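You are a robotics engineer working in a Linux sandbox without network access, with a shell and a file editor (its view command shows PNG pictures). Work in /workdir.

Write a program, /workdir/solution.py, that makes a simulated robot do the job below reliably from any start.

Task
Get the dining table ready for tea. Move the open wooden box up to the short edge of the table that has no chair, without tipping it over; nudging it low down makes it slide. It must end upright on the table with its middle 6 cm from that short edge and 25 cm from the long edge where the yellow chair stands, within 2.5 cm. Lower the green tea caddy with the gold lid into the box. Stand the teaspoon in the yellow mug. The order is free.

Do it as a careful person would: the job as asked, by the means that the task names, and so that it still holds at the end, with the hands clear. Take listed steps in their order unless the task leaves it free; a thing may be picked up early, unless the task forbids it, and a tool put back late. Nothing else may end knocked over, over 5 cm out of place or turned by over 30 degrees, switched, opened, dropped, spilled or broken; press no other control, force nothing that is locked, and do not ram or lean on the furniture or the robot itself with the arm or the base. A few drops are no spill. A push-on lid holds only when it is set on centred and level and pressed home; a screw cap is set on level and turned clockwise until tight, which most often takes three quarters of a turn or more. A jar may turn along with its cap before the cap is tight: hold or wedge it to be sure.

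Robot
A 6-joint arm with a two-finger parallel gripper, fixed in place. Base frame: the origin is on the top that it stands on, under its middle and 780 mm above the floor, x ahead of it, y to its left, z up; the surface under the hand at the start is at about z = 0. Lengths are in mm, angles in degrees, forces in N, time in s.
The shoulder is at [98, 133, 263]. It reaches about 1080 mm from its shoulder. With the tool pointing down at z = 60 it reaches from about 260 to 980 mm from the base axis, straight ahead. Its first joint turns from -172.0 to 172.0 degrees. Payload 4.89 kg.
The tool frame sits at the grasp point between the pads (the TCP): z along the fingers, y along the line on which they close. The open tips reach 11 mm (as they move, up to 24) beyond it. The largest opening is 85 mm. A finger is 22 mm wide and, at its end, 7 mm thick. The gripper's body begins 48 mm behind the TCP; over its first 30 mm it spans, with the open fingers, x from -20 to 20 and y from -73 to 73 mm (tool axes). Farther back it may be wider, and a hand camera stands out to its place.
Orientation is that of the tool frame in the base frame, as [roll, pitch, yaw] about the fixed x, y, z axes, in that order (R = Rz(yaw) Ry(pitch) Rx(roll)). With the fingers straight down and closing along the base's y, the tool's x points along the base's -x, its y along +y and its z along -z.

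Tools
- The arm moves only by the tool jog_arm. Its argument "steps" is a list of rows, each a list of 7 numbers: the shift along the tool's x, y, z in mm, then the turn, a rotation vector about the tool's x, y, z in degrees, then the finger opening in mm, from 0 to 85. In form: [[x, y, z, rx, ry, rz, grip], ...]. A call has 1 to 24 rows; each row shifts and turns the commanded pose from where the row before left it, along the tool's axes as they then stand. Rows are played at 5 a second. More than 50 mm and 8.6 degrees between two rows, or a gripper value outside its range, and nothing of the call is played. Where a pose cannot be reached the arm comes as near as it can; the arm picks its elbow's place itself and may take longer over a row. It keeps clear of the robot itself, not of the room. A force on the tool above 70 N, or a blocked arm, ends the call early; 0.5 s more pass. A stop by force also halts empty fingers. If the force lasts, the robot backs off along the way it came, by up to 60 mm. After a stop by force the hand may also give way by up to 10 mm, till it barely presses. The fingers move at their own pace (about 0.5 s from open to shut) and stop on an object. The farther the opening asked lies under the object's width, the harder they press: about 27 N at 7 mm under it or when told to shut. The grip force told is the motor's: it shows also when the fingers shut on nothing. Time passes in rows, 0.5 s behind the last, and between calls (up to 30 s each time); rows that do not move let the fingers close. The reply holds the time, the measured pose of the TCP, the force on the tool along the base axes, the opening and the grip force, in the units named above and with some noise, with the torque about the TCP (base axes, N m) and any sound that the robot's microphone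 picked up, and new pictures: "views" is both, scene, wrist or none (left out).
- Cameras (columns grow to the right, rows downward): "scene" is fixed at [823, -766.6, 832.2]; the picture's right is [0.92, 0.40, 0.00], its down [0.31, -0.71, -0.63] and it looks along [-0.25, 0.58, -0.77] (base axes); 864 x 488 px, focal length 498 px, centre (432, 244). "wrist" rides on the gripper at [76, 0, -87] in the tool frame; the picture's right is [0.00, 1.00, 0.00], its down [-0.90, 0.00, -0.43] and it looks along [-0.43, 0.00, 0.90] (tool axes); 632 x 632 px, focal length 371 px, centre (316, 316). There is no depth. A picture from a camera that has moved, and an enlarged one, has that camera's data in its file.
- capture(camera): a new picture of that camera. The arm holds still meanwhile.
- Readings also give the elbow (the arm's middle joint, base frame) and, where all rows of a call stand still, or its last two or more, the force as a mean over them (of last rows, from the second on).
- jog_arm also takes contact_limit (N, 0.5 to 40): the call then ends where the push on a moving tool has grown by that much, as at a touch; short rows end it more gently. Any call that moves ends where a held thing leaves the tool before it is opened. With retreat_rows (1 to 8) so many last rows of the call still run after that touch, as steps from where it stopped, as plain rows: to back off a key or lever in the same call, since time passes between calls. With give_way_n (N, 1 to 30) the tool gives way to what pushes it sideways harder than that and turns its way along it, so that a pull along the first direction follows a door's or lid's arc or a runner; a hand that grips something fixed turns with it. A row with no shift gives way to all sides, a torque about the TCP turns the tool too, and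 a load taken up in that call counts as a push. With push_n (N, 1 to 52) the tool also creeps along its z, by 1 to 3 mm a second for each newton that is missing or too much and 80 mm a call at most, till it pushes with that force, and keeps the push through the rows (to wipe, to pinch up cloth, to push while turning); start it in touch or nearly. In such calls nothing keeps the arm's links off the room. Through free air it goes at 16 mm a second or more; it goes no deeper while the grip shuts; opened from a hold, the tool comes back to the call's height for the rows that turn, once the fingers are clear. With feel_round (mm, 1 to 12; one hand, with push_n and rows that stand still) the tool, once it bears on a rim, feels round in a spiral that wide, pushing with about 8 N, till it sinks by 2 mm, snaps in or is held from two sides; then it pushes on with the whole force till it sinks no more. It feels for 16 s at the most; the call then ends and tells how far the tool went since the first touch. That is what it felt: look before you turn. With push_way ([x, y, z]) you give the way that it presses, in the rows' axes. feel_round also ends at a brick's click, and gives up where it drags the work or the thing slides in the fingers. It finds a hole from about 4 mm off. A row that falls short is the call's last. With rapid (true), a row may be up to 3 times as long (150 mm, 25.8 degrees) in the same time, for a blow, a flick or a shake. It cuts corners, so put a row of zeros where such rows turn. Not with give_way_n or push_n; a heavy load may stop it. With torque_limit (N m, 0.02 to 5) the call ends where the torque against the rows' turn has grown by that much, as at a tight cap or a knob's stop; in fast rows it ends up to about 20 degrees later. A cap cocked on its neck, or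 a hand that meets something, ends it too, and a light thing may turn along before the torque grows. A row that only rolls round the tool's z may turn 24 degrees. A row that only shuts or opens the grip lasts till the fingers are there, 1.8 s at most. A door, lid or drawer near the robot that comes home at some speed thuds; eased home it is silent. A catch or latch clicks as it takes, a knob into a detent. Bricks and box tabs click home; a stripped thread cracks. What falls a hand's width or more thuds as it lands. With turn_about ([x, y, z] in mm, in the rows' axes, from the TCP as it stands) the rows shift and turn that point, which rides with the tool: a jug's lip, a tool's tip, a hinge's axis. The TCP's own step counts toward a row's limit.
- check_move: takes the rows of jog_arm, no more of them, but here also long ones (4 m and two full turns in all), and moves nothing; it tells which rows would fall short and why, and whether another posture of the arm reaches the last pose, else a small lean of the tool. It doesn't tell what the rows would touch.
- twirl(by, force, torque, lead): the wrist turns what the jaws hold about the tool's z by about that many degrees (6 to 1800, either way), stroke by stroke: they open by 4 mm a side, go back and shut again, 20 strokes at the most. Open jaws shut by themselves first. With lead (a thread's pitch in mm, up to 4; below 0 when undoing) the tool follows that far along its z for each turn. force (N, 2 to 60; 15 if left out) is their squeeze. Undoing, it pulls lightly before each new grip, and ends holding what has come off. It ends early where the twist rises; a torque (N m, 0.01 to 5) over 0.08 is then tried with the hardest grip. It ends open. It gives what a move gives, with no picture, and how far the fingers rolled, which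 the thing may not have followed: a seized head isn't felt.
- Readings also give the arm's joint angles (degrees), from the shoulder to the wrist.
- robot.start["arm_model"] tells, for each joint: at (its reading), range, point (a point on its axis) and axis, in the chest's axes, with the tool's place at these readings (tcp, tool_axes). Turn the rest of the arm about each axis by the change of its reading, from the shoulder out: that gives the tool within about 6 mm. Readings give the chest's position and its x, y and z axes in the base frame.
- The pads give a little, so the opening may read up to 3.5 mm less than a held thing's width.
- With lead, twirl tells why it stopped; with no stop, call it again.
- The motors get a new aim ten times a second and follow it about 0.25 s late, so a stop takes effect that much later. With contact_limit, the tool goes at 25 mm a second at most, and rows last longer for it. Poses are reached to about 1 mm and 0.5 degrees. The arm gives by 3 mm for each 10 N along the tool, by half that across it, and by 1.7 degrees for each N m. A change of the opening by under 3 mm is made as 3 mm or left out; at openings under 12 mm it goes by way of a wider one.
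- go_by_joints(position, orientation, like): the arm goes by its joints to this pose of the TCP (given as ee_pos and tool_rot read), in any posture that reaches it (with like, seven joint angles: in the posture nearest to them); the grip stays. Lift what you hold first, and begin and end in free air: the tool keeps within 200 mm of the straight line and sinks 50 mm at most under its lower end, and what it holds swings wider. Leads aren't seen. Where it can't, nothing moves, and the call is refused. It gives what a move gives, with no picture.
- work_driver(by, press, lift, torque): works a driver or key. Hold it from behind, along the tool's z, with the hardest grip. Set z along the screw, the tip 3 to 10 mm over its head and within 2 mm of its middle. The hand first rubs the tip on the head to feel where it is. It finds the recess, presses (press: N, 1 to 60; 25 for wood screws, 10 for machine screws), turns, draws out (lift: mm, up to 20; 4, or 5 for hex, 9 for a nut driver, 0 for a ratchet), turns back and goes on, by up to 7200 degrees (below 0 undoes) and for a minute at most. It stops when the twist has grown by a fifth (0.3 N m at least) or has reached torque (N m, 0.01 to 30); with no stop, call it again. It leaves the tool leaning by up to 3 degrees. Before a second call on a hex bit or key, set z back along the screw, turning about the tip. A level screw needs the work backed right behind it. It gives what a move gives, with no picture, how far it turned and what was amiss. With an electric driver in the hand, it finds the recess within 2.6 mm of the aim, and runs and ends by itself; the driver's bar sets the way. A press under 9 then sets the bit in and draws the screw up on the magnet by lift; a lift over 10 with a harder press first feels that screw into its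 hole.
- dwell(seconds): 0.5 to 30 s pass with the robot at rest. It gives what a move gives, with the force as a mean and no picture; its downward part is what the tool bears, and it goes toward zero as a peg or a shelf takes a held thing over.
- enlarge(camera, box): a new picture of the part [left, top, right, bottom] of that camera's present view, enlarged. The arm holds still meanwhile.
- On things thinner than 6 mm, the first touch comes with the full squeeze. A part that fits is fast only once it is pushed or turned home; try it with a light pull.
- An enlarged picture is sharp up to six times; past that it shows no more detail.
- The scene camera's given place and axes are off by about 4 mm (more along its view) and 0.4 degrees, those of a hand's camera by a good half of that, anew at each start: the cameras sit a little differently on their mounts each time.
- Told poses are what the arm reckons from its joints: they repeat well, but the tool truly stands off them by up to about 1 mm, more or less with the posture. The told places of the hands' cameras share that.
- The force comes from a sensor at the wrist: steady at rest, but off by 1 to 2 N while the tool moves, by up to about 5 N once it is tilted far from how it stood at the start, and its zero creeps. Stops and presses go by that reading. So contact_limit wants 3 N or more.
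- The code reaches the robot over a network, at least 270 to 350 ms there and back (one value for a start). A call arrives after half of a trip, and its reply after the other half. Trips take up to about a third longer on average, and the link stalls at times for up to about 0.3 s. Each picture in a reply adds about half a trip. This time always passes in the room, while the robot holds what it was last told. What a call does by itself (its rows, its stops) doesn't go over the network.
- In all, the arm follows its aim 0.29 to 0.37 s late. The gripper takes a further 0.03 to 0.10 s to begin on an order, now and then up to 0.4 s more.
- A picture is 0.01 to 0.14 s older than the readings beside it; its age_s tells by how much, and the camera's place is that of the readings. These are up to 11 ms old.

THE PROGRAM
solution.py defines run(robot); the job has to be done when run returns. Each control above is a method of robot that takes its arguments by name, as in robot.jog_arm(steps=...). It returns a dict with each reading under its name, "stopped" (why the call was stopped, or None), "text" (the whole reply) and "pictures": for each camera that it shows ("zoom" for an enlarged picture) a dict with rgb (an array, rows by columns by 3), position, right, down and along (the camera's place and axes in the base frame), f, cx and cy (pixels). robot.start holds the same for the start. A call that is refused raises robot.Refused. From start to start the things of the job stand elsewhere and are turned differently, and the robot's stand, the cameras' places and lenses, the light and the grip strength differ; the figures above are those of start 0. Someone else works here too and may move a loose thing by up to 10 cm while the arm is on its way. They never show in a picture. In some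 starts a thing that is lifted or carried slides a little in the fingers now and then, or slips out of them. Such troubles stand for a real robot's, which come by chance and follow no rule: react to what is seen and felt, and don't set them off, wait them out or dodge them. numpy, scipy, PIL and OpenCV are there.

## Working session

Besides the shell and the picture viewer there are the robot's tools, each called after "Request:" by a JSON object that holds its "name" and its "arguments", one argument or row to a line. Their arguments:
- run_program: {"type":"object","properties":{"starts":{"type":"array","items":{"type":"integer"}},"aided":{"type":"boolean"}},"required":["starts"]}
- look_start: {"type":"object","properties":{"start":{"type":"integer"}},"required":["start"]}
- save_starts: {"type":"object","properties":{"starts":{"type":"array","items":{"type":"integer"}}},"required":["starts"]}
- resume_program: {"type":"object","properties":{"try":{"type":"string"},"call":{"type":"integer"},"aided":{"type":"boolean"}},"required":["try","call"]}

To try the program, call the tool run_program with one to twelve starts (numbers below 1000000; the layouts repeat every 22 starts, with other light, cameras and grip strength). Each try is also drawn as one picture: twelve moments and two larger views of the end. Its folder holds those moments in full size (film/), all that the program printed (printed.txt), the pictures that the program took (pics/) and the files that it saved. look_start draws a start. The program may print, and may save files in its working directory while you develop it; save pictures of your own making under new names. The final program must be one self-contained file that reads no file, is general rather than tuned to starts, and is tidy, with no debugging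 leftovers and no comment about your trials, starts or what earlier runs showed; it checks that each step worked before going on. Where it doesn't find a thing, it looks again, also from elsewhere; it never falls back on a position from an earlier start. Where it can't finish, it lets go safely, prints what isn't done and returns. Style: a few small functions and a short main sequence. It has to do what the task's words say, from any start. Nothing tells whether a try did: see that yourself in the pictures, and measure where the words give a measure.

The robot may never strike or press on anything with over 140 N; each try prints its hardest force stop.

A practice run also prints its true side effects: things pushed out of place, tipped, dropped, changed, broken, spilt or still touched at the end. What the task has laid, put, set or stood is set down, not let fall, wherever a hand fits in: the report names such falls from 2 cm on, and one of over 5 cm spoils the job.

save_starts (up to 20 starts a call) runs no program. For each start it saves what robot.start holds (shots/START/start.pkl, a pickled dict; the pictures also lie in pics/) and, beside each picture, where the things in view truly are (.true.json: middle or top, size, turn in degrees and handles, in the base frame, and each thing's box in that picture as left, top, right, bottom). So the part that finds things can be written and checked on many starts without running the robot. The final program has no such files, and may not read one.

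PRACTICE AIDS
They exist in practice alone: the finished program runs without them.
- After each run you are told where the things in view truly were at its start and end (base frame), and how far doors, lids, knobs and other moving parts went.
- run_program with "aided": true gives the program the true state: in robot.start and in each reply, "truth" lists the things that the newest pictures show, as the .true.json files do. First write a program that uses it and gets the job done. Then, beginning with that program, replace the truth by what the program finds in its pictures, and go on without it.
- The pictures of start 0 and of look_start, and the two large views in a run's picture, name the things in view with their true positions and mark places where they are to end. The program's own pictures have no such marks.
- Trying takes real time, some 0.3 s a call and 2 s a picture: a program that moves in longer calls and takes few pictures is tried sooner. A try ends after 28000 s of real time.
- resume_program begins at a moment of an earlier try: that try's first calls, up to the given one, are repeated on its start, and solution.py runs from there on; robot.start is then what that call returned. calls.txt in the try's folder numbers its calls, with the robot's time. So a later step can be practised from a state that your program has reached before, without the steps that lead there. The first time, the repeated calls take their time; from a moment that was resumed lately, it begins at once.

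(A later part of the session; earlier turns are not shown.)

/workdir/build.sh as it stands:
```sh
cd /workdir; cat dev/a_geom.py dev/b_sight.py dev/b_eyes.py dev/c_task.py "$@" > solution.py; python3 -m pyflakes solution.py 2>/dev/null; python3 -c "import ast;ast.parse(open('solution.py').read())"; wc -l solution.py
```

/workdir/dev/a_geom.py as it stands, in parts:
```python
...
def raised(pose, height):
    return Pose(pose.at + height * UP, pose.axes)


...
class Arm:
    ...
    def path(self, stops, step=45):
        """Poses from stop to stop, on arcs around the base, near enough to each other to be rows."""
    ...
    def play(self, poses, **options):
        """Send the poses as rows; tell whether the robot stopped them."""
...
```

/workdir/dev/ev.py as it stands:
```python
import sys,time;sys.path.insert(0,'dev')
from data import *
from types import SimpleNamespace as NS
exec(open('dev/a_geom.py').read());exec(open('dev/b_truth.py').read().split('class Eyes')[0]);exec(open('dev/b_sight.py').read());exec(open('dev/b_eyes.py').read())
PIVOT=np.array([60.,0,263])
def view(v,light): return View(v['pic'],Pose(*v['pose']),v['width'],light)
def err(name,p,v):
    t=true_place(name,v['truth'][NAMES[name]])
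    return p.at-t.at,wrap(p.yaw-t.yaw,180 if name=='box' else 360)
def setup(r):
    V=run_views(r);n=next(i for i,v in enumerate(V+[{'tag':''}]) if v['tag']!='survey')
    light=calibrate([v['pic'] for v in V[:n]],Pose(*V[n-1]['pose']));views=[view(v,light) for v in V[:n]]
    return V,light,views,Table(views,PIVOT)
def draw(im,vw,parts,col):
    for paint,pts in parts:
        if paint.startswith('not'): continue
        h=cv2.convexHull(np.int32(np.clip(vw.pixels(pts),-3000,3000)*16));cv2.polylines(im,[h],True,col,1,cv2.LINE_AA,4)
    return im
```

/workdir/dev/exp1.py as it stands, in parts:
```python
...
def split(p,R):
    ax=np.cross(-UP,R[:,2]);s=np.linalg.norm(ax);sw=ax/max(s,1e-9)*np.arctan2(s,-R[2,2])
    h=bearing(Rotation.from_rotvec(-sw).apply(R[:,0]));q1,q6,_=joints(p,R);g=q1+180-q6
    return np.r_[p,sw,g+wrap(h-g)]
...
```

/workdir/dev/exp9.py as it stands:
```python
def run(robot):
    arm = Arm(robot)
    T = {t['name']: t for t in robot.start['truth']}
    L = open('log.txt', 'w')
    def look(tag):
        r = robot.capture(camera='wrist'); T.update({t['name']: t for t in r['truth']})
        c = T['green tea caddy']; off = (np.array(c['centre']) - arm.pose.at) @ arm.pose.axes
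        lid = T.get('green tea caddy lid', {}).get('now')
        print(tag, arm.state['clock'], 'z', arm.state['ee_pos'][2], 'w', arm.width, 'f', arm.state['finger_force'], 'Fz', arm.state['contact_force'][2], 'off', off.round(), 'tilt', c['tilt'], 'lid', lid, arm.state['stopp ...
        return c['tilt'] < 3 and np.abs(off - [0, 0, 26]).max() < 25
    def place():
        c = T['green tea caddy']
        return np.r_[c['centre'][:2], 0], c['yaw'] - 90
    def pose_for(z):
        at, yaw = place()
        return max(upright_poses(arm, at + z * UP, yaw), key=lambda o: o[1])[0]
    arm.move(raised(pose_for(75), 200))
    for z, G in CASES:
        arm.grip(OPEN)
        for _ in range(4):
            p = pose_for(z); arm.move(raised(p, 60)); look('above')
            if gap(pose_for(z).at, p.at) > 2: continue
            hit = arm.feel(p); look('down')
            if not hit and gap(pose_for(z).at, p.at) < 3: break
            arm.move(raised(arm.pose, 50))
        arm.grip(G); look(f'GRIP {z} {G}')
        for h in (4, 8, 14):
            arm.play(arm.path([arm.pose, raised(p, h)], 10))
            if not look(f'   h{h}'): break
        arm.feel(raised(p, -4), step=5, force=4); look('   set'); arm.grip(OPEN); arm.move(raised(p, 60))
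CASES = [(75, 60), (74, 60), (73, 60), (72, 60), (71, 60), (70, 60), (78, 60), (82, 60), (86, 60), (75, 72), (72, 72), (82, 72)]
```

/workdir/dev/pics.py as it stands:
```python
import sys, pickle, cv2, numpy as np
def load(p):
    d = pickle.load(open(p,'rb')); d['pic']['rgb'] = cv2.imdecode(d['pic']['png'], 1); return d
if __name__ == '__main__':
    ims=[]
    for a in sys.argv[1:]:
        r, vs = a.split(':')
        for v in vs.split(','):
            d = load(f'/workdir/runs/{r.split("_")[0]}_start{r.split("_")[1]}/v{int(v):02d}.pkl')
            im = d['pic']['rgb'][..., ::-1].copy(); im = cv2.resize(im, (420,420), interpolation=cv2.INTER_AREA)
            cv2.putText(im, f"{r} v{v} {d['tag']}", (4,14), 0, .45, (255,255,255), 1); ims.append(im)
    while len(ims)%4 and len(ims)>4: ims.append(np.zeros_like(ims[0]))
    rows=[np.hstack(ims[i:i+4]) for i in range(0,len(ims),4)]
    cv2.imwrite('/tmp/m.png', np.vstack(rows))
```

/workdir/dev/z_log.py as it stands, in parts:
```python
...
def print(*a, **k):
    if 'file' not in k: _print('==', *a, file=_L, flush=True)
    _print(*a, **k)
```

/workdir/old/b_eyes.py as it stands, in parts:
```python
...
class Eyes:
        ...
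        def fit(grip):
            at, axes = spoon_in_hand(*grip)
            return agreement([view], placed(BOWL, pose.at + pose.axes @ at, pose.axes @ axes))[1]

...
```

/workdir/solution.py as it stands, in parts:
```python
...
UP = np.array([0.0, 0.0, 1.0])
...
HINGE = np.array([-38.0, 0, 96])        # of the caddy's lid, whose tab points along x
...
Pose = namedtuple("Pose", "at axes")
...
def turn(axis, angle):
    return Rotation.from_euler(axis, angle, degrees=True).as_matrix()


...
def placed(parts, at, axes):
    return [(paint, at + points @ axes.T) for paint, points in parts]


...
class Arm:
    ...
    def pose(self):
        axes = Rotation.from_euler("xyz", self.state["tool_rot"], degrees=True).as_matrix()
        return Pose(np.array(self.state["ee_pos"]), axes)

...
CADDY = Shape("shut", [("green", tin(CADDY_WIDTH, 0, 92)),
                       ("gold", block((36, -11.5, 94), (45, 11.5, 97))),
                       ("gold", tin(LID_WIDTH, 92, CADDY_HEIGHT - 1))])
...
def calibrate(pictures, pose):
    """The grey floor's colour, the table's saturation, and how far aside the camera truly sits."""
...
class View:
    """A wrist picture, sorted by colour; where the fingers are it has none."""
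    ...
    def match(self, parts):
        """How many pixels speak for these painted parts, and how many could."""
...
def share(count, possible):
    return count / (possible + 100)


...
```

```bash
cd /workdir && d=$(ls -d runs/*_start74 | tail -1); grep -v -E "^above|^down" $d/log.txt | cut -c1-150
```

```text
GRIP 75 60 10.3 z 75.8 w 75.7 f 20.5 Fz 0.4 off [ 1.  0. 28.] tilt 0 lid -0.0 None
   h4 12.2 z 78.1 w 75.3 f 21.2 Fz -1.6 off [ 0. -1. 29.] tilt 1 lid 0.7 None
   h8 14.0 z 83.7 w 75.3 f 20.9 Fz -2.2 off [-1. -1. 29.] tilt 1 lid 0.8 None
   h14 15.8 z 88.8 w 75.3 f 20.6 Fz -1.6 off [-0. -0. 29.] tilt 1 lid 0.8 None
   set 18.2 z 76.5 w 75.3 f 20.3 Fz -1.4 off [ 1. -1. 29.] tilt 0 lid 0.5 stopped in row 5: the force on the tool changed by as much as was asked; the
GRIP 74 60 29.3 z 73.7 w 75.7 f 19.9 Fz 0.4 off [ 1. -1. 26.] tilt 0 lid 0.0 None
   h4 31.2 z 77.4 w 75.3 f 20.0 Fz -2.3 off [-1. -1. 26.] tilt 1 lid 0.5 None
   h8 33.1 z 82.6 w 75.3 f 19.5 Fz -2.4 off [ 0. -1. 27.] tilt 1 lid 0.5 None
   h14 35.0 z 87.6 w 75.3 f 20.4 Fz -2.3 off [ 0. -0. 27.] tilt 0 lid 0.5 None
   set 37.4 z 73.8 w 75.3 f 20.1 Fz 0.4 off [ 1. -0. 26.] tilt 0 lid 0.0 stopped in row 5: the force on the tool changed by as much as was asked; the 
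GRIP 73 60 48.4 z 72.8 w 74.9 f 20.3 Fz 0.6 off [-0. -1. 25.] tilt 0 lid -0.0 None
   h4 50.4 z 76.7 w 74.9 f 20.2 Fz -1.9 off [ 0. -0. 26.] tilt 0 lid 0.0 None
   h8 52.1 z 81.6 w 74.9 f 19.5 Fz -1.8 off [-0. -1. 26.] tilt 0 lid 0.0 None
   h14 54.0 z 86.9 w 75.3 f 19.9 Fz -2.2 off [-0. -0. 26.] tilt 0 lid 0.0 None
   set 56.4 z 73.1 w 75.3 f 20.1 Fz 0.5 off [-0. -1. 25.] tilt 0 lid -0.0 stopped in row 5: the force on the tool changed by as much as was asked; the
GRIP 72 60 67.7 z 72.2 w 75.3 f 19.5 Fz 2.1 off [-0. -0. 24.] tilt 0 lid -0.0 None
   h4 69.6 z 75.2 w 75.3 f 19.8 Fz -2.4 off [-0. -0. 25.] tilt 1 lid -0.0 None
   h8 71.3 z 80.1 w 75.3 f 20.0 Fz -1.6 off [-0. -0. 25.] tilt 1 lid -0.0 None
   h14 73.3 z 86.3 w 75.3 f 19.8 Fz -2.1 off [-0. -1. 25.] tilt 0 lid -0.0 None
   set 75.8 z 72.7 w 74.9 f 19.9 Fz 0.1 off [ 1. -0. 25.] tilt 0 lid -0.0 stopped in row 5: the force on the tool changed by as much as was asked; the
GRIP 71 60 86.9 z 71.6 w 76.4 f 19.6 Fz 2.9 off [-1. -0. 24.] tilt 0 lid -0.0 None
   h4 88.8 z 74.1 w 74.9 f 20.1 Fz -1.9 off [-1. -0. 25.] tilt 0 lid -0.0 None
   h8 90.6 z 78.7 w 74.9 f 19.4 Fz -2.0 off [-3. -1. 26.] tilt 1 lid 1.1 None
   h14 92.6 z 85.7 w 74.9 f 20.2 Fz -2.2 off [-3. -1. 26.] tilt 1 lid 1.1 None
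   set 94.9 z 74.2 w 74.9 f 19.8 Fz -2.2 off [-2. -0. 25.] tilt 0 lid -0.0 stopped in row 5: the force on the tool changed by as much as was asked; th
GRIP 70 60 106.1 z 71.2 w 76.4 f 19.6 Fz 2.8 off [-0. -0. 23.] tilt 0 lid -0.0 None
   h4 108.1 z 72.7 w 75.3 f 19.9 Fz -2.1 off [-0. -0. 25.] tilt 0 lid -0.0 None
   h8 109.9 z 77.7 w 74.9 f 20.4 Fz -2.1 off [ 0. -1. 25.] tilt 1 lid -0.0 None
   h14 111.7 z 84.3 w 74.9 f 20.0 Fz -1.9 off [ 0. -1. 25.] tilt 0 lid -0.0 None
   set 114.0 z 72.7 w 74.9 f 19.7 Fz 0.3 off [-0. -1. 25.] tilt 0 lid -0.0 stopped in row 5: the force on the tool changed by as much as was asked; th
GRIP 78 60 125.2 z 77.4 w 75.3 f 21.2 Fz 0.4 off [-0.  0. 29.] tilt 0 lid -0.0 None
   h4 127.1 z 81.3 w 75.3 f 21.1 Fz -1.5 off [-0. -0. 30.] tilt 1 lid 0.8 None
   h8 129.0 z 86.7 w 75.3 f 20.6 Fz -2.2 off [-1. -0. 31.] tilt 1 lid 0.8 None
   h14 130.8 z 92.2 w 75.3 f 21.1 Fz -2.4 off [-2. -0. 30.] tilt 1 lid 0.9 None
   set 133.2 z 78.0 w 75.3 f 21.1 Fz -1.4 off [-0. -1. 30.] tilt 0 lid 0.3 stopped in row 5: the force on the tool changed by as much as was asked; th
GRIP 82 60 144.3 z 83.1 w 75.3 f 20.9 Fz 1.4 off [ 0. -0. 35.] tilt 0 lid -0.0 None
   h4 146.1 z 84.4 w 75.3 f 21.1 Fz -1.0 off [-1. -0. 35.] tilt 0 lid 0.8 None
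   h8 148.0 z 90.8 w 75.3 f 20.8 Fz -2.1 off [-1. -1. 36.] tilt 1 lid 0.8 None
   h14 149.8 z 96.5 w 75.3 f 20.8 Fz -2.2 off [-1. -0. 37.] tilt 1 lid 0.9 None
   set 152.2 z 83.3 w 75.3 f 21.0 Fz -1.7 off [-1. -0. 35.] tilt 0 lid 0.4 stopped in row 5: the force on the tool changed by as much as was asked; th
GRIP 86 60 163.3 z 86.8 w 75.7 f 20.9 Fz 1.2 off [-0.  0. 39.] tilt 0 lid -0.0 None
   h4 165.1 z 89.1 w 75.7 f 20.3 Fz -1.9 off [-1.  0. 39.] tilt 1 lid 0.8 None
   h8 167.0 z 93.9 w 75.7 f 20.3 Fz -1.9 off [-1. -1. 40.] tilt 1 lid 0.8 None
   h14 168.9 z 100.3 w 75.7 f 21.2 Fz -2.1 off [-1.  0. 39.] tilt 1 lid 0.8 None
   set 171.2 z 86.6 w 75.7 f 21.3 Fz -0.4 off [ 0.  0. 39.] tilt 0 lid 0.0 stopped in row 5: the force on the tool changed by as much as was asked; th
GRIP 75 72 186.9 z 74.9 w 75.3 f 4.4 Fz -0.3 off [-0. -0. 27.] tilt 0 lid -0.0 None
   h4 188.7 z 78.3 w 75.3 f 4.3 Fz -1.9 off [-0. -1. 27.] tilt 1 lid 0.7 None
   h8 190.7 z 83.6 w 75.3 f 4.6 Fz -2.3 off [-0. -0. 28.] tilt 0 lid 0.8 None
   h14 192.5 z 88.8 w 75.3 f 5.0 Fz -2.1 off [-1. -0. 28.] tilt 1 lid 0.8 None
   set 194.9 z 74.1 w 74.9 f 4.6 Fz -1.8 off [-1. -0. 26.] tilt 1 lid 0.7 stopped in row 5: the force on the tool changed by as much as was asked; the
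GRIP 72 72 210.6 z 72.8 w 75.3 f 5.0 Fz 0.8 off [-1.  0. 25.] tilt 0 lid -0.0 None
   h4 212.4 z 74.7 w 74.9 f 4.6 Fz -2.3 off [-1. -1. 26.] tilt 1 lid 0.7 None
   h8 214.2 z 80.2 w 74.9 f 4.0 Fz -2.0 off [-1. -1. 26.] tilt 1 lid 0.7 None
   h14 216.0 z 86.6 w 74.9 f 4.6 Fz -2.0 off [-1. -1. 27.] tilt 1 lid 0.8 None
   set 218.3 z 73.2 w 74.9 f 4.4 Fz -0.1 off [-1. -1. 25.] tilt 0 lid 0.1 stopped in row 5: the force on the tool changed by as much as was asked; the
GRIP 82 72 234.1 z 82.8 w 75.7 f 5.2 Fz 0.3 off [-0. -0. 35.] tilt 0 lid -0.0 None
   h4 236.0 z 84.8 w 75.7 f 5.7 Fz -1.9 off [-0. -0. 36.] tilt 1 lid 0.7 None
   h8 237.8 z 90.8 w 75.7 f 5.6 Fz -2.2 off [-0. -1. 36.] tilt 1 lid 0.7 None
   h14 239.7 z 95.3 w 75.7 f 5.3 Fz -1.9 off [-0. -1. 35.] tilt 1 lid 0.8 None
   set 242.1 z 82.7 w 75.3 f 5.1 Fz -1.7 off [-1. -0. 34.] tilt 1 lid 0.9 stopped in row 5: the force on the tool changed by as much as was asked; the
```

```bash
cd /workdir && python3 - <<'E'
s=open('dev/exp9.py').read()
s=s.replace("""        for h in (4, 8, 14):
            arm.play(arm.path([arm.pose, raised(p, h)], 10))
            if not look(f'   h{h}'): break
""","""        for h in (105, 14):
            arm.play(arm.path([arm.pose, raised(p, h)], 15))
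            if not look(f'   h{h}'): return
""")
s=s[:s.index('CASES = [')]+"CASES = [(72, 60)] * 6 + [(75, 60)] * 4\n"
open('dev/exp9.py','w').write(s)
E
sh build.sh dev/exp9.py
```

```text
1114 solution.py
```

Request:
{"name": "run_program", "arguments": {
  "starts": [74,59,9,7],
  "aided": true
}}

```text
start 74: the program ran to its end; ended at 33 s after 23 calls; force stops 0; side effects: none; picture: runs/033_start74/film.png
truly, at the start (base frame, mm): wooden tea box middle [651.0, -325.0, 43.0], turned -45.0 degrees; green tea caddy middle [382.0, -376.0, 48.0], turned -102.0 degrees; teaspoon middle [963.0, -139.0, 6.0], turned -41.0 degrees; yellow mug middle [812.0, -62.0, 46.0], turned -45.0 degrees; green tea caddy lid middle [381.0, -376.0, 100.0], turned to -0.0 degrees (shut 0.0, open 110.0)
truly, at the end (base frame, mm): wooden tea box middle [651.0, -325.0, 43.0], turned -45.0 degrees; green tea caddy middle [467.0, -398.0, 37.0], turned -105.0 degrees; teaspoon middle [963.0, -139.0, 6.0], turned -41.0 degrees; yellow mug middle [812.0, -62.0, 46.0], turned -45.0 degrees; green tea caddy lid middle [518.0, -411.0, 39.0], turned to 0.0 degrees (shut 0.0, open 110.0)
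truly, parts that move: green tea caddy lid turns from 0 (shut) to 110 (open) degrees: -0 at the start, -0 to 0.1 on the way, 0 at the end

start 59: the program ran to its end; ended at 154 s after 109 calls; force stops 0; side effects: green tea caddy lid is still touched; picture: runs/033_start59/film.png
truly, at the start (base frame, mm): wooden tea box middle [539.0, -153.0, 43.0], turned -45.0 degrees; dining table top [329.0, 110.0, 0.0], turned -46.0 degrees; green tea caddy middle [292.0, -472.0, 48.0], turned -76.0 degrees; teaspoon middle [853.0, -306.0, 6.0], turned -49.0 degrees; yellow mug middle [848.0, -27.0, 46.0], turned -45.0 degrees; coaster middle [298.0, 90.0, 4.0], turned -45.0 degrees
truly, at the end (base frame, mm): wooden tea box middle [539.0, -153.0, 43.0], turned -45.0 degrees; dining table top [329.0, 110.0, 0.0], turned -46.0 degrees; green tea caddy middle [326.0, -463.0, 83.0], turned -75.0 degrees; teaspoon middle [853.0, -306.0, 6.0], turned -49.0 degrees; yellow mug middle [848.0, -27.0, 46.0], turned -45.0 degrees; green tea caddy lid middle [301.0, -471.0, 164.0], turned to 56.3 degrees (shut 0.0, open 110.0)
truly, parts that move: green tea caddy lid turns from 0 (shut) to 110 (open) degrees: -0 at the start, -0 to 56.3 on the way, 56.3 at the end

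start 9: the program crashed; ended at 112 s after 71 calls; force stops 0; side effects: none; picture: runs/033_start9/film.png
truly, at the start (base frame, mm): wooden tea box middle [524.0, -430.0, 43.0], turned -45.0 degrees; dining table top [364.0, 74.0, 0.0], turned -46.0 degrees; green tea caddy middle [394.0, -541.0, 48.0], turned -121.0 degrees; teaspoon middle [584.0, -164.0, 6.0], turned 20.0 degrees; yellow mug middle [883.0, -62.0, 46.0], turned -45.0 degrees
truly, at the end (base frame, mm): wooden tea box middle [531.0, -423.0, 43.0], turned -44.0 degrees; dining table top [364.0, 74.0, 0.0], turned -46.0 degrees; green tea caddy middle [429.0, -522.0, 48.0], turned -124.0 degrees; teaspoon middle [584.0, -164.0, 6.0], turned 20.0 degrees; yellow mug middle [883.0, -62.0, 46.0], turned -45.0 degrees; green tea caddy lid middle [429.0, -522.0, 100.0], turned to -0.0 degrees (shut 0.0, open 110.0)
truly, parts that move: green tea caddy lid turns from 0 (shut) to 110 (open) degrees: -0 at the start, -0 to -0 on the way, -0 at the end
Traceback (most recent call last):
  File "solution.py", line 1113, in run
    arm.feel(raised(p, -4), step=5, force=4); look('   set'); arm.grip(OPEN); arm.move(raised(p, 60))
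                                                                              ~~~~~~~~^^^^^^^^^^^^^^^
  File "solution.py", line 266, in move
    raise Trouble("the arm fell short of its aim")
<run_path>.Trouble: the arm fell short of its aim

start 7: the program ran to its end; ended at 131 s after 93 calls; force stops 0; side effects: green tea caddy lid is still touched; picture: runs/033_start7/film.png
truly, at the start (base frame, mm): wooden tea box middle [644.0, -526.0, 43.0], turned -45.0 degrees; dining table top [329.0, 39.0, 0.0], turned -46.0 degrees; green tea caddy middle [343.0, -549.0, 48.0], turned -86.0 degrees; teaspoon middle [733.0, -288.0, 6.0], turned -17.0 degrees; yellow mug middle [848.0, -98.0, 46.0], turned -45.0 degrees; green tea caddy lid middle [343.0, -550.0, 100.0], turned to -0.0 degrees (shut 0.0, open 110.0)
truly, at the end (base frame, mm): wooden tea box middle [644.0, -526.0, 43.0], turned -45.0 degrees; dining table top [329.0, 39.0, 0.0], turned -46.0 degrees; green tea caddy middle [386.0, -548.0, 107.0], turned -87.0 degrees; teaspoon middle [733.0, -288.0, 6.0], turned -17.0 degrees; yellow mug middle [848.0, -98.0, 46.0], turned -45.0 degrees; green tea caddy lid middle [344.0, -550.0, 173.0], turned to 40.8 degrees (shut 0.0, open 110.0)
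truly, parts that move: green tea caddy lid turns from 0 (shut) to 110 (open) degrees: -0 at the start, -0 to 40.8 on the way, 40.8 at the end
```

```bash
cd /workdir && for d in runs/033_*; do echo $d; grep -v -E "^above|^down|set" $d/log.txt | cut -c1-130; done
```

```text
runs/033_start59
GRIP 72 60 13.3 z 73.4 w 75.2 f 26.9 Fz 1.9 off [-1.  0. 25.] tilt 0 lid -0.0 None
   h105 16.4 z 176.3 w 74.9 f 26.8 Fz -2.4 off [-1. -0. 26.] tilt 0 lid -0.0 None
   h14 19.4 z 85.8 w 74.9 f 26.7 Fz -1.5 off [-0. -0. 26.] tilt 0 lid -0.0 None
GRIP 72 60 32.8 z 73.0 w 75.2 f 26.9 Fz 2.3 off [ 0.  0. 25.] tilt 0 lid -0.0 None
   h105 35.8 z 176.8 w 75.2 f 26.8 Fz -2.4 off [ 0.  0. 26.] tilt 1 lid -0.0 None
   h14 38.8 z 85.4 w 75.2 f 26.7 Fz -1.5 off [ 1. -0. 25.] tilt 0 lid -0.0 None
GRIP 72 60 52.1 z 72.6 w 75.6 f 26.5 Fz 3.1 off [ 0. -0. 25.] tilt 0 lid -0.0 None
   h105 55.2 z 175.5 w 75.2 f 26.5 Fz -2.3 off [ 0. -0. 26.] tilt 1 lid -0.0 None
   h14 58.0 z 86.3 w 75.2 f 26.9 Fz -1.4 off [-1.  0. 25.] tilt 0 lid -0.0 None
GRIP 72 60 71.3 z 73.0 w 75.2 f 27.1 Fz 2.5 off [-1.  0. 25.] tilt 0 lid -0.0 None
   h105 74.3 z 176.5 w 74.9 f 26.9 Fz -2.1 off [-0.  0. 25.] tilt 0 lid -0.0 None
   h14 77.4 z 86.2 w 74.9 f 27.3 Fz -1.3 off [ 0. -0. 27.] tilt 1 lid 1.2 None
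GRIP 72 60 92.4 z 72.4 w 76.0 f 26.2 Fz 1.3 off [-0.  0. 24.] tilt 0 lid -0.0 None
   h105 95.5 z 176.0 w 75.2 f 26.3 Fz -2.0 off [-1. -1. 26.] tilt 0 lid -0.0 None
   h14 98.5 z 85.7 w 75.2 f 26.5 Fz -1.1 off [-1. -0. 26.] tilt 0 lid -0.0 None
GRIP 72 60 111.8 z 72.8 w 75.6 f 27.1 Fz 2.9 off [ 0. -0. 25.] tilt 0 lid -0.0 None
   h105 114.9 z 175.9 w 74.9 f 26.9 Fz -1.4 off [ 1.  0. 27.] tilt 1 lid 0.9 None
   h14 117.7 z 85.8 w 74.9 f 26.9 Fz -1.3 off [ 1. -0. 27.] tilt 1 lid 0.9 None
GRIP 75 60 131.0 z 74.6 w 75.2 f 26.4 Fz 0.6 off [ 2. -1. 27.] tilt 0 lid 0.2 None
   h105 134.2 z 180.1 w 75.2 f 27.3 Fz -2.0 off [ 2.  0. 27.] tilt 0 lid 0.2 None
   h14 137.2 z 89.0 w 75.2 f 27.5 Fz -1.5 off [ 2. -1. 27.] tilt 0 lid 0.2 None
GRIP 75 60 150.6 z 75.2 w 75.6 f 26.9 Fz 0.8 off [-0.  0. 27.] tilt 0 lid 0.0 None
   h105 153.7 z 179.8 w 76.0 f 27.2 Fz -1.5 off [33. -2. 97.] tilt 31 lid 56.3 None
runs/033_start7
GRIP 72 60 9.7 z 72.9 w 75.2 f 33.0 Fz 2.0 off [ 0.  0. 25.] tilt 0 lid -0.0 None
   h105 12.7 z 176.2 w 74.8 f 32.6 Fz -2.1 off [-1. -0. 25.] tilt 0 lid -0.0 None
   h14 15.8 z 86.7 w 74.8 f 32.6 Fz -1.3 off [ 0.  0. 26.] tilt 0 lid -0.0 None
GRIP 72 60 29.1 z 72.4 w 75.5 f 32.3 Fz 1.6 off [-0. -1. 24.] tilt 0 lid -0.0 None
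   h105 32.2 z 176.2 w 75.2 f 32.7 Fz -1.2 off [-0. -1. 25.] tilt 1 lid -0.0 None
   h14 35.2 z 86.0 w 75.2 f 33.1 Fz -1.3 off [-0. -1. 25.] tilt 0 lid -0.0 None
GRIP 72 60 48.7 z 72.4 w 75.5 f 32.8 Fz 2.1 off [ 0.  0. 24.] tilt 0 lid -0.0 None
   h105 51.7 z 176.2 w 75.2 f 33.0 Fz -1.4 off [ 0. -0. 25.] tilt 1 lid -0.0 None
   h14 54.8 z 85.4 w 75.2 f 32.7 Fz -1.1 off [ 0.  0. 25.] tilt 0 lid -0.0 None
GRIP 72 60 68.4 z 73.0 w 75.2 f 33.2 Fz 1.8 off [ 0. -1. 25.] tilt 0 lid -0.0 None
   h105 71.4 z 176.3 w 75.2 f 33.3 Fz -2.7 off [-0. -0. 25.] tilt 1 lid -0.0 None
   h14 74.5 z 85.6 w 74.8 f 32.3 Fz -0.7 off [-0. -1. 26.] tilt 0 lid -0.0 None
GRIP 72 60 87.9 z 73.0 w 74.8 f 33.2 Fz 2.4 off [ 1.  0. 25.] tilt 0 lid 0.0 None
   h105 91.1 z 176.5 w 74.8 f 32.8 Fz -1.6 off [ 1. -0. 25.] tilt 0 lid -0.0 None
   h14 94.1 z 86.2 w 74.8 f 33.1 Fz -1.6 off [ 1.  0. 25.] tilt 0 lid -0.0 None
GRIP 72 60 107.6 z 71.9 w 76.0 f 32.7 Fz 0.7 off [-0. -0. 24.] tilt 0 lid -0.0 None
   h105 110.9 z 176.3 w 74.8 f 33.3 Fz -1.9 off [-1. -0. 26.] tilt 1 lid 1.1 None
   h14 113.9 z 86.0 w 74.8 f 33.2 Fz -1.0 off [-1. -0. 26.] tilt 1 lid 1.0 None
GRIP 75 60 127.4 z 75.6 w 75.5 f 33.0 Fz -0.3 off [-0. -0. 28.] tilt 0 lid -0.0 None
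   h105 130.4 z 179.6 w 76.0 f 33.5 Fz -2.4 off [-42.  -1.  73.] tilt 41 lid 40.8 None
runs/033_start74
GRIP 72 60 10.3 z 72.8 w 75.3 f 19.3 Fz 1.4 off [ 0. -0. 25.] tilt 0 lid 0.0 None
   h105 13.4 z 176.5 w 74.9 f 20.0 Fz -1.4 off [-1. -1. 26.] tilt 0 lid 0.1 None
   h14 16.4 z 86.1 w 74.9 f 19.8 Fz -1.3 off [-0.  0. 25.] tilt 0 lid 0.1 None
GRIP 72 60 29.7 z 72.1 w 75.7 f 19.9 Fz 1.4 off [-1. -0. 24.] tilt 0 lid -0.0 None
   h105 32.1 z 156.7 w 60.5 f 0.0 Fz -0.3 off [-87.  -4. 120.] tilt 89 lid 0.0 stopped in row 6: the held thing left the tool; the
runs/033_start9
GRIP 72 60 11.3 z 72.2 w 76.4 f 41.3 Fz 3.7 off [ 0.  0. 24.] tilt 0 lid -0.0 None
   h105 14.5 z 176.9 w 76.0 f 41.6 Fz -0.8 off [-0. -0. 25.] tilt 0 lid -0.0 None
   h14 17.8 z 85.3 w 76.0 f 41.6 Fz -1.6 off [ 0. -0. 25.] tilt 0 lid -0.0 None
GRIP 72 60 32.1 z 72.8 w 76.0 f 41.6 Fz 1.6 off [-0.  0. 25.] tilt 0 lid -0.0 None
   h105 35.2 z 176.1 w 75.6 f 41.5 Fz -1.6 off [-1. -1. 25.] tilt 0 lid -0.0 None
   h14 38.4 z 85.9 w 75.6 f 42.0 Fz -1.5 off [-1. -0. 25.] tilt 0 lid -0.0 None
GRIP 72 60 52.4 z 72.7 w 76.0 f 41.2 Fz 1.5 off [-1. -0. 25.] tilt 0 lid -0.0 None
   h105 55.6 z 176.5 w 75.6 f 41.7 Fz -1.6 off [-0. -1. 26.] tilt 0 lid -0.0 None
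   h14 58.9 z 86.0 w 75.6 f 41.7 Fz -1.9 off [-1. -0. 25.] tilt 0 lid -0.0 None
GRIP 72 60 73.3 z 73.0 w 75.6 f 41.7 Fz 3.4 off [ 0.  0. 25.] tilt 0 lid -0.0 None
   h105 76.4 z 176.0 w 75.2 f 41.4 Fz -1.8 off [-0. -1. 26.] tilt 1 lid -0.0 None
   h14 79.6 z 85.5 w 75.2 f 41.7 Fz -1.0 off [ 0.  0. 25.] tilt 0 lid -0.0 None
GRIP 72 60 93.7 z 73.0 w 76.0 f 41.1 Fz 2.6 off [-0. -0. 25.] tilt 0 lid -0.0 None
   h105 96.9 z 176.4 w 75.6 f 41.8 Fz -1.5 off [-0. -0. 26.] tilt 1 lid -0.0 None
   h14 100.9 z 90.9 w 63.6 f 3.0 Fz 4.9 off [-19.  15.  43.] tilt 0 lid -0.0 stopped in row 8: the held thing left the tool; the c
```

```bash
cd /workdir && sh build.sh && cat dev/ev5.py && cat > dev/ev6.py <<'E'
import sys, glob, pickle, cv2, numpy as np
sys.path.insert(0, '/workdir'); sys.path.insert(0, '/workdir/dev')
from solution import *
from pics import load
for run in sorted(glob.glob('/workdir/runs/' + sys.argv[1])):
    files = sorted(glob.glob(run + '/v*.pkl'), key=lambda f: int(f.split('/v')[-1][:-4]))
    if len(files) < 6: continue
    first = [load(f) for f in files[:5]]
    if 'pose' not in first[0]: continue
    cal = calibrate([d['pic'] for d in first], Pose(*first[-1]['pose']))
    n = 0
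    for f in files[5:]:
        d = pickle.load(open(f, 'rb'))
        if not d.get('held') or d['held'][0] != 'caddy' or d['held'][1] != 'shut': continue
        n += 1
        if n > 8: break
        d = load(f); pose = Pose(*d['pose']); fit = Pose(*d['held'][2])
        view = View(d['pic'], pose, d['width'], cal)
        t = d['truth']['green tea caddy']; off = (np.array(t['centre']) - pose.at) @ pose.axes
        out = []
        for drop, ang in ((0, 0), (25, 0), (0, 12), (0, 30)):
            ax = turn('y', ang)
            parts = placed(CADDY.parts[:1], HINGE - ax @ HINGE - drop * UP, ax) + [('any', p - drop * UP) for _, p in CADDY.parts[1:]]
            m = view.match(placed(placed(parts, *fit), *pose)); out.append(f"{m[0]:6.0f}/{share(*m):5.2f}")
        print(run[-11:], f.split('/')[-1][:-4], 'z%3.0f' % pose.at[2], 'tilt %2d' % t['tilt'], 'off', off.round().astype(int), 'tab%+d' % round(fit.axes[0, 0]), *out)
E
python3 dev/ev6.py '0[23][1689]_*' 2>&1 | grep -v "z1[01]" | awk '{print}' | cut -c1-130 > /tmp/e6.txt; wc -l /tmp/e6.txt; cat /tmp/e6.txt | head -150
```

```text
1081 solution.py
exec(open('dev/ev.py').read())
LEAST_FIT['spoon']=-9
k=int(sys.argv[1]); jobs=[]
for r in sorted(glob.glob(sys.argv[2])):
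    tags=[(int(l.split()[0][1:]),l.split()[1].startswith('survey<')) for l in open(r+'/log.txt') if l[0]=='v']
    L=open(r+'/log.txt').read().splitlines(); grp=[]; G=[]
    for l in L:
        if l[0]=='v' and l.split()[1].startswith('survey<'): grp.append(int(l.split()[0][1:]))
        elif grp: G.append(grp); grp=[]
    jobs+=[(r,G[:int(sys.argv[3])]+G[-1:])] if G else []
for r,G in jobs[k::2]:
    V=[load(f'{r}/v{i:02d}.pkl') for i in range(1,6)]
    light=calibrate([v['pic'] for v in V],Pose(*V[4]['pose']));table=Table([view(v,light) for v in V],PIVOT); out=[]
    for g in G:
        W=[load(f'{r}/v{i:02d}.pkl') for i in g]; views=[view(v,light) for v in W]; mv=[w.over(table,11) for w in views]
        T=W[-1]['truth'][NAMES['spoon']]; p=find('spoon',views,table); lying=T['centre'][2]<20
        if p is None: out.append('None' if not lying else 'MISS'); continue
        a=support(mv,p); e=np.linalg.norm(p.at[:2]-T['centre'][:2])
        out.append(f"{'T' if e<15 else 'WRONG' if lying else 'f'}{a[0]:.0f}/{share(*a):.2f}")
    print(r[5:].replace('start',''),*out,flush=True)
116 /tmp/e6.txt
021_start19 v16 z180 tilt  0 off [ 5  0 28] tab-1  15263/ 0.71   8835/ 0.73   9705/ 0.29 -10213/-0.18
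021_start19 v17 z186 tilt  0 off [ 4  0 29] tab-1  14414/ 0.66   8367/ 0.69  13909/ 0.41   1029/ 0.02
021_start20 v16 z180 tilt  1 off [ 1  0 28] tab+1   9449/ 0.51   2994/ 0.30   4522/ 0.48   1578/ 0.83
021_start20 v17 z186 tilt  1 off [ 1  0 28] tab+1   9299/ 0.51   3518/ 0.36   4361/ 0.46   1478/ 0.82
/021_start7 v18 z179 tilt  0 off [-1  0 27] tab+1   7609/ 0.39   2722/ 0.27   3558/ 0.34   1593/ 0.76
/021_start7 v19 z187 tilt  1 off [-1 -1 27] tab+1   9885/ 0.51   4091/ 0.39   4974/ 0.46   1691/ 0.77
/021_start9 v18 z180 tilt  0 off [ 0  0 28] tab+1   9533/ 0.52   3442/ 0.35   4261/ 0.45   1201/ 0.66
/021_start9 v19 z186 tilt  0 off [ 0  0 29] tab+1   8772/ 0.48   3345/ 0.34   4042/ 0.43   1323/ 0.71
026_start40 v16 z180 tilt  1 off [ 0  0 28] tab-1  13122/ 0.57   8813/ 0.69   5139/ 0.15 -17010/-0.30
026_start40 v17 z187 tilt  1 off [ 0  0 28] tab-1  14524/ 0.63   9831/ 0.78  12324/ 0.36  -1184/-0.02
026_start41 v16 z180 tilt  0 off [ 5  0 29] tab-1  12530/ 0.58   9583/ 0.80   6900/ 0.21 -13355/-0.24
026_start41 v17 z186 tilt  1 off [ 4  0 28] tab-1  13376/ 0.62   9289/ 0.77  11908/ 0.36  -1279/-0.02
026_start42 v16 z179 tilt 26 off [-26   3 120] tab+1   4441/ 0.23     43/ 0.00   3991/ 0.38   -258/-0.12
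026_start42 v41 z180 tilt  0 off [ 6  0 28] tab+1   7861/ 0.40   3030/ 0.29   2920/ 0.28     52/ 0.02
026_start42 v42 z185 tilt  1 off [ 6  1 28] tab+1   8762/ 0.45   4337/ 0.42   3795/ 0.36    525/ 0.25
026_start42 v43 z260 tilt  4 off [ 2  2 29] tab+1   2202/ 0.12  -1872/-0.19   2265/ 0.24    153/ 0.08
026_start42 v44 z187 tilt  4 off [ 2  2 30] tab+1   3968/ 0.21    912/ 0.09   2071/ 0.21   -128/-0.07
026_start43 v34 z179 tilt  0 off [ 0 -1 28] tab+1  10610/ 0.55   3727/ 0.36   5163/ 0.50   1800/ 0.85
026_start43 v35 z186 tilt  1 off [ 0 -1 27] tab+1   9584/ 0.50   3572/ 0.34   4730/ 0.45   1634/ 0.77
026_start44 v16 z179 tilt  0 off [-1  0 27] tab+1   6066/ 0.32   1114/ 0.11   3103/ 0.30   1070/ 0.53
026_start44 v17 z186 tilt  1 off [-1  0 27] tab+1   7287/ 0.40   2649/ 0.27   3280/ 0.36   1484/ 0.83
026_start45 v16 z180 tilt  0 off [ 2  0 28] tab-1  10941/ 0.47   7269/ 0.56   3521/ 0.10 -17744/-0.31
026_start45 v17 z185 tilt  0 off [ 2  1 28] tab-1  14783/ 0.64  10512/ 0.81  13836/ 0.40   1775/ 0.03
026_start46 v16 z180 tilt 40 off [-41   7  73] tab+1  -3885/-0.20  -6726/-0.65    947/ 0.09    403/ 0.19
026_start46 v46 z179 tilt  0 off [ 2  0 27] tab+1  10152/ 0.54   3820/ 0.38   4896/ 0.49   1548/ 0.77
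026_start46 v47 z186 tilt  1 off [ 1  0 28] tab+1  10122/ 0.53   4100/ 0.40   4848/ 0.47   1425/ 0.69
026_start47 v16 z179 tilt  0 off [ 3  0 27] tab-1  15726/ 0.73   6490/ 0.54   8908/ 0.27 -10901/-0.19
026_start47 v17 z186 tilt  0 off [ 3  0 28] tab-1  17088/ 0.78  10013/ 0.81  16842/ 0.50   5746/ 0.10
026_start48 v16 z180 tilt  0 off [ 0 -1 27] tab+1   6011/ 0.31   1904/ 0.18   2519/ 0.24    301/ 0.14
026_start48 v17 z185 tilt  1 off [-1 -1 27] tab+1   8034/ 0.42   3594/ 0.34   3706/ 0.35    712/ 0.34
026_start49 v20 z180 tilt  0 off [ 5  0 28] tab-1  19939/ 0.91   8979/ 0.74  12719/ 0.38  -1670/-0.03
026_start49 v21 z186 tilt  0 off [ 4  0 27] tab-1  17731/ 0.80   7324/ 0.61  15948/ 0.47   2738/ 0.05
026_start51 v16 z179 tilt  0 off [-4  0 27] tab+1  11350/ 0.58   4411/ 0.42   5377/ 0.50   2053/ 0.92
026_start51 v17 z186 tilt  0 off [-3  1 27] tab+1  10550/ 0.54   4173/ 0.40   5442/ 0.50   1944/ 0.87
028_start50 v19 z181 tilt  0 off [ 0  0 29] tab+1   8258/ 0.44   2856/ 0.28   3802/ 0.39   1109/ 0.58
028_start50 v20 z186 tilt  0 off [ 0  0 29] tab+1   8355/ 0.45   3280/ 0.33   3743/ 0.38   1111/ 0.57
028_start52 v16 z180 tilt  1 off [ 5  0 28] tab+1   9721/ 0.53   2853/ 0.29   4486/ 0.49   1525/ 0.84
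028_start52 v17 z185 tilt  0 off [ 5  0 28] tab+1   7077/ 0.39   2214/ 0.23   3185/ 0.35   1446/ 0.85
028_start53 v16 z180 tilt  1 off [ 1  0 28] tab+1  10368/ 0.54   3846/ 0.37   4805/ 0.47   1689/ 0.82
028_start53 v17 z186 tilt  1 off [ 1 -1 28] tab+1   9432/ 0.51   3631/ 0.36   4409/ 0.45   1568/ 0.80
028_start54 v16 z179 tilt  0 off [ 2  1 27] tab-1  17433/ 0.77   9812/ 0.78  11655/ 0.34  -2098/-0.04
028_start54 v17 z186 tilt  0 off [ 2  0 28] tab-1  15743/ 0.70   8801/ 0.71  13474/ 0.39    938/ 0.02
028_start54 v19 z260 tilt  1 off [ 2  0 28] tab-1  16268/ 0.72   9741/ 0.78  12426/ 0.36     79/ 0.00
028_start54 v20 z186 tilt  0 off [ 2  0 28] tab-1  15758/ 0.70   8979/ 0.72  13687/ 0.40   1521/ 0.03
028_start55 v16 z180 tilt  0 off [ 1  0 26] tab-1  22098/ 1.00  10198/ 0.84  14331/ 0.42  -7867/-0.14
028_start55 v17 z186 tilt  0 off [ 1  0 26] tab-1  18529/ 0.85   6766/ 0.56  15242/ 0.45   -280/-0.00
028_start56 v18 z180 tilt  0 off [ 3  0 28] tab-1  16791/ 0.76   8844/ 0.72  10563/ 0.31 -11278/-0.20
028_start56 v19 z185 tilt  1 off [ 3  1 27] tab-1  17305/ 0.78   8565/ 0.70  16390/ 0.48   2487/ 0.04
028_start57 v19 z180 tilt  0 off [ 2  1 28] tab+1   7115/ 0.38   2107/ 0.21   3986/ 0.40   1391/ 0.71
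028_start57 v20 z186 tilt  0 off [ 0  1 29] tab+1   8279/ 0.46   3085/ 0.32   3977/ 0.44   1359/ 0.78
028_start58 v16 z180 tilt  0 off [ 1  0 28] tab+1  10024/ 0.56   3335/ 0.35   4659/ 0.52   1449/ 0.85
028_start58 v17 z185 tilt  0 off [ 0  0 28] tab+1   7485/ 0.43   2472/ 0.27   3566/ 0.42   1339/ 0.84
028_start59 v18 z179 tilt  0 off [ 7  0 27] tab-1  13820/ 0.62   9854/ 0.80   7520/ 0.22 -13532/-0.24
028_start59 v57 z179 tilt 37 off [-33   0  62] tab+1  -6489/-0.33  -9166/-0.87    -97/-0.01    411/ 0.19
028_start59 v82 z180 tilt  0 off [ 6  0 27] tab+1   5777/ 0.30   1743/ 0.17   2133/ 0.21    257/ 0.13
028_start59 v83 z186 tilt  0 off [ 6  0 28] tab+1   7264/ 0.39   2722/ 0.27   3210/ 0.33    780/ 0.40
028_start60 v20 z180 tilt  0 off [-1  0 28] tab+1   8356/ 0.43   1847/ 0.18   4304/ 0.41   1825/ 0.86
028_start60 v21 z187 tilt  0 off [-1  0 28] tab+1  10762/ 0.56   4122/ 0.40   5351/ 0.51   1917/ 0.91
028_start61 v19 z180 tilt  0 off [ 2  1 28] tab+1   8978/ 0.49   3227/ 0.33   4088/ 0.43   1566/ 0.83
028_start61 v20 z185 tilt  0 off [ 1  1 28] tab+1   9376/ 0.51   3593/ 0.37   4389/ 0.47   1537/ 0.84
028_start62 v19 z180 tilt  0 off [ 2  0 28] tab-1  16226/ 0.71   7992/ 0.63   9656/ 0.28 -11280/-0.20
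028_start62 v20 z186 tilt  0 off [ 2 -1 28] tab-1  17965/ 0.80   8978/ 0.71  16401/ 0.48   2582/ 0.05
029_start50 v16 z180 tilt  0 off [ 1  0 28] tab+1   7657/ 0.41   2883/ 0.29   3477/ 0.36    824/ 0.44
029_start50 v17 z186 tilt  0 off [ 1  0 28] tab+1   8219/ 0.44   3394/ 0.34   3544/ 0.37    859/ 0.45
029_start59 v19 z180 tilt  0 off [ 7  0 27] tab-1  14030/ 0.63   9994/ 0.80   8224/ 0.24 -12503/-0.22
029_start59 v20 z188 tilt  1 off [ 7  0 28] tab-1  14525/ 0.66   7885/ 0.65  12178/ 0.36  -1712/-0.03
029_start63 v16 z181 tilt  0 off [ 4 -1 28] tab-1  14625/ 0.67   8809/ 0.73   8406/ 0.25 -12672/-0.23
029_start63 v17 z186 tilt  0 off [ 3 -1 28] tab-1  15894/ 0.73   8413/ 0.70  14097/ 0.42    994/ 0.02
029_start64 v16 z181 tilt  0 off [-1  1 28] tab+1   8861/ 0.47   3027/ 0.30   4010/ 0.40   1198/ 0.59
029_start64 v17 z185 tilt  0 off [ 0  0 28] tab+1   7579/ 0.41   2729/ 0.28   3364/ 0.34   1451/ 0.75
029_start65 v212 z180 tilt  0 off [ 1  0 28] tab+1   9203/ 0.52   3358/ 0.35   4260/ 0.48   1363/ 0.81
029_start65 v213 z186 tilt  3 off [ 0  2 28] tab+1   3052/ 0.17    231/ 0.02   1541/ 0.17   1171/ 0.69
029_start66 v16 z180 tilt  0 off [ 4  0 28] tab+1   6436/ 0.35   1798/ 0.18   3166/ 0.32   1060/ 0.54
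029_start66 v17 z187 tilt  1 off [ 4  0 29] tab+1   9440/ 0.52   3686/ 0.38   4487/ 0.48   1542/ 0.86
029_start67 v43 z180 tilt  1 off [ 3  0 28] tab+1   7632/ 0.41   3197/ 0.32   2937/ 0.30    119/ 0.06
029_start67 v44 z187 tilt  0 off [ 3  0 28] tab+1   7713/ 0.41   3710/ 0.37   3114/ 0.31    186/ 0.09
029_start68 v16 z181 tilt  1 off [-1  0 29] tab+1   7863/ 0.42   2830/ 0.28   3321/ 0.34    496/ 0.26
029_start68 v17 z186 tilt  0 off [-1  1 29] tab+1   8027/ 0.44   3140/ 0.32   3706/ 0.39    910/ 0.49
029_start69 v22 z180 tilt  0 off [ 7  0 28] tab-1   2779/ 0.12   2079/ 0.17  -4075/-0.12 -24767/-0.44
029_start69 v23 z186 tilt  0 off [ 7 -1 28] tab-1  13231/ 0.58  11254/ 0.89  14108/ 0.41   2220/ 0.04
029_start70 v42 z180 tilt  0 off [ 3  0 28] tab+1   5313/ 0.28   2286/ 0.22   1731/ 0.17   -630/-0.31
029_start71 v16 z180 tilt  0 off [ 4  0 28] tab-1  20773/ 0.94   9300/ 0.77  12505/ 0.36  -6900/-0.12
029_start71 v17 z186 tilt  1 off [ 5  1 28] tab-1  19326/ 0.88   7970/ 0.66  16978/ 0.49   1065/ 0.02
029_start72 v51 z180 tilt  0 off [ 3  1 28] tab+1   6673/ 0.36   2760/ 0.27   2473/ 0.24      1/ 0.00
029_start72 v75 z180 tilt  0 off [ 2  0 28] tab+1   6111/ 0.32   2028/ 0.20   2381/ 0.23    364/ 0.17
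029_start72 v76 z186 tilt  1 off [ 2  0 29] tab+1   7770/ 0.41   3104/ 0.30   3508/ 0.34    911/ 0.43
031_start59 v16 z180 tilt  0 off [ 8  0 28] tab-1  14328/ 0.64   9687/ 0.77   7777/ 0.23 -13264/-0.23
031_start59 v17 z186 tilt 14 off [21 -1 38] tab-1  16034/ 0.72  12148/ 0.99  27292/ 0.80  15899/ 0.28
031_start59 v18 z260 tilt 15 off [22 -1 38] tab-1  16770/ 0.76  11983/ 0.99  28359/ 0.83  18018/ 0.31
031_start59 v19 z186 tilt 19 off [25 -1 40] tab-1  16630/ 0.75  12134/ 0.99  28340/ 0.83  23420/ 0.41
031_start59 v20 z260 tilt 19 off [26 -1 40] tab-1  17146/ 0.78  12142/ 0.99  28803/ 0.84  24870/ 0.43
031_start59 v21 z186 tilt 19 off [25 -1 40] tab-1  16917/ 0.76  12046/ 0.99  28600/ 0.83  24105/ 0.42
031_start59 v22 z259 tilt 25 off [31 -1 46] tab-1  17095/ 0.78  12052/ 0.99  28411/ 0.83  32948/ 0.58
031_start59 v58 z180 tilt  1 off [ 5  1 29] tab+1   5713/ 0.30   1377/ 0.13   2505/ 0.24    493/ 0.23
031_start65 v34 z180 tilt  0 off [ 2  1 28] tab+1   9198/ 0.51   3258/ 0.33   4286/ 0.48   1377/ 0.81
031_start65 v35 z183 tilt  3 off [-1  1 29] tab+1   2635/ 0.14   -272/-0.03   1681/ 0.18   1341/ 0.74
031_start69 v19 z179 tilt  0 off [ 7  0 27] tab-1   1482/ 0.07   1514/ 0.12  -5472/-0.16 -25981/-0.46
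031_start69 v20 z186 tilt  0 off [ 8  0 26] tab-1  13216/ 0.58  11214/ 0.89  14133/ 0.41   2093/ 0.04
031_start70 v16 z180 tilt  0 off [ 3  1 29] tab+1   5631/ 0.30   2739/ 0.27   1843/ 0.18   -667/-0.33
031_start70 v17 z186 tilt  0 off [ 4  0 29] tab+1   7638/ 0.41   4101/ 0.41   2837/ 0.29   -143/-0.07
031_start70 v19 z260 tilt  0 off [ 3  1 29] tab+1   7539/ 0.40   4366/ 0.43   2771/ 0.28   -181/-0.09
031_start70 v20 z186 tilt  0 off [ 3  1 29] tab+1   7547/ 0.40   4183/ 0.41   2829/ 0.28   -183/-0.09
031_start72 v28 z180 tilt  0 off [ 2  1 27] tab+1   7227/ 0.38   2654/ 0.26   3104/ 0.31    593/ 0.30
031_start72 v29 z186 tilt  1 off [ 3  0 28] tab+1   7999/ 0.43   3194/ 0.32   3712/ 0.37   1073/ 0.53
031_start73 v16 z180 tilt  0 off [-1  0 28] tab+1   9585/ 0.50   3099/ 0.31   4505/ 0.45   1607/ 0.82
031_start73 v17 z185 tilt  1 off [-1  0 27] tab+1   9148/ 0.49   3274/ 0.32   4594/ 0.47   1559/ 0.82
031_start74 v16 z180 tilt  1 off [ 0  0 29] tab+1   8443/ 0.44   2540/ 0.24   4144/ 0.40    918/ 0.43
031_start74 v17 z186 tilt 29 off [-28  -1  40] tab+1  -3179/-0.17  -3026/-0.30   -513/-0.05    668/ 0.32
031_start74 v18 z259 tilt 26 off [-24  -1  36] tab+1 -11174/-0.59  -7856/-0.76  -4244/-0.41    340/ 0.17
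031_start74 v19 z186 tilt 27 off [-26  -1  36] tab+1  -3490/-0.18  -3061/-0.30   -831/-0.08    199/ 0.10
031_start74 v20 z260 tilt 27 off [-25   0  35] tab+1 -11374/-0.59  -8190/-0.79  -4295/-0.41     47/ 0.02
031_start74 v21 z186 tilt 27 off [-26   0  35] tab+1  -3780/-0.20  -3092/-0.30  -1108/-0.11     85/ 0.04
031_start74 v22 z260 tilt 23 off [-21  -1  33] tab+1 -11368/-0.60  -7820/-0.77  -4425/-0.44     78/ 0.04
031_start74 v55 z180 tilt 37 off [-36   0  42] tab+1 -13152/-0.69  -9652/-0.96  -4808/-0.47      2/ 0.00
031_start75 v16 z180 tilt  0 off [ 3  0 28] tab+1   8835/ 0.49   3099/ 0.32   4070/ 0.46   1430/ 0.82
031_start75 v17 z185 tilt  0 off [ 3  1 28] tab+1   8717/ 0.49   3495/ 0.37   4140/ 0.46   1387/ 0.82
```

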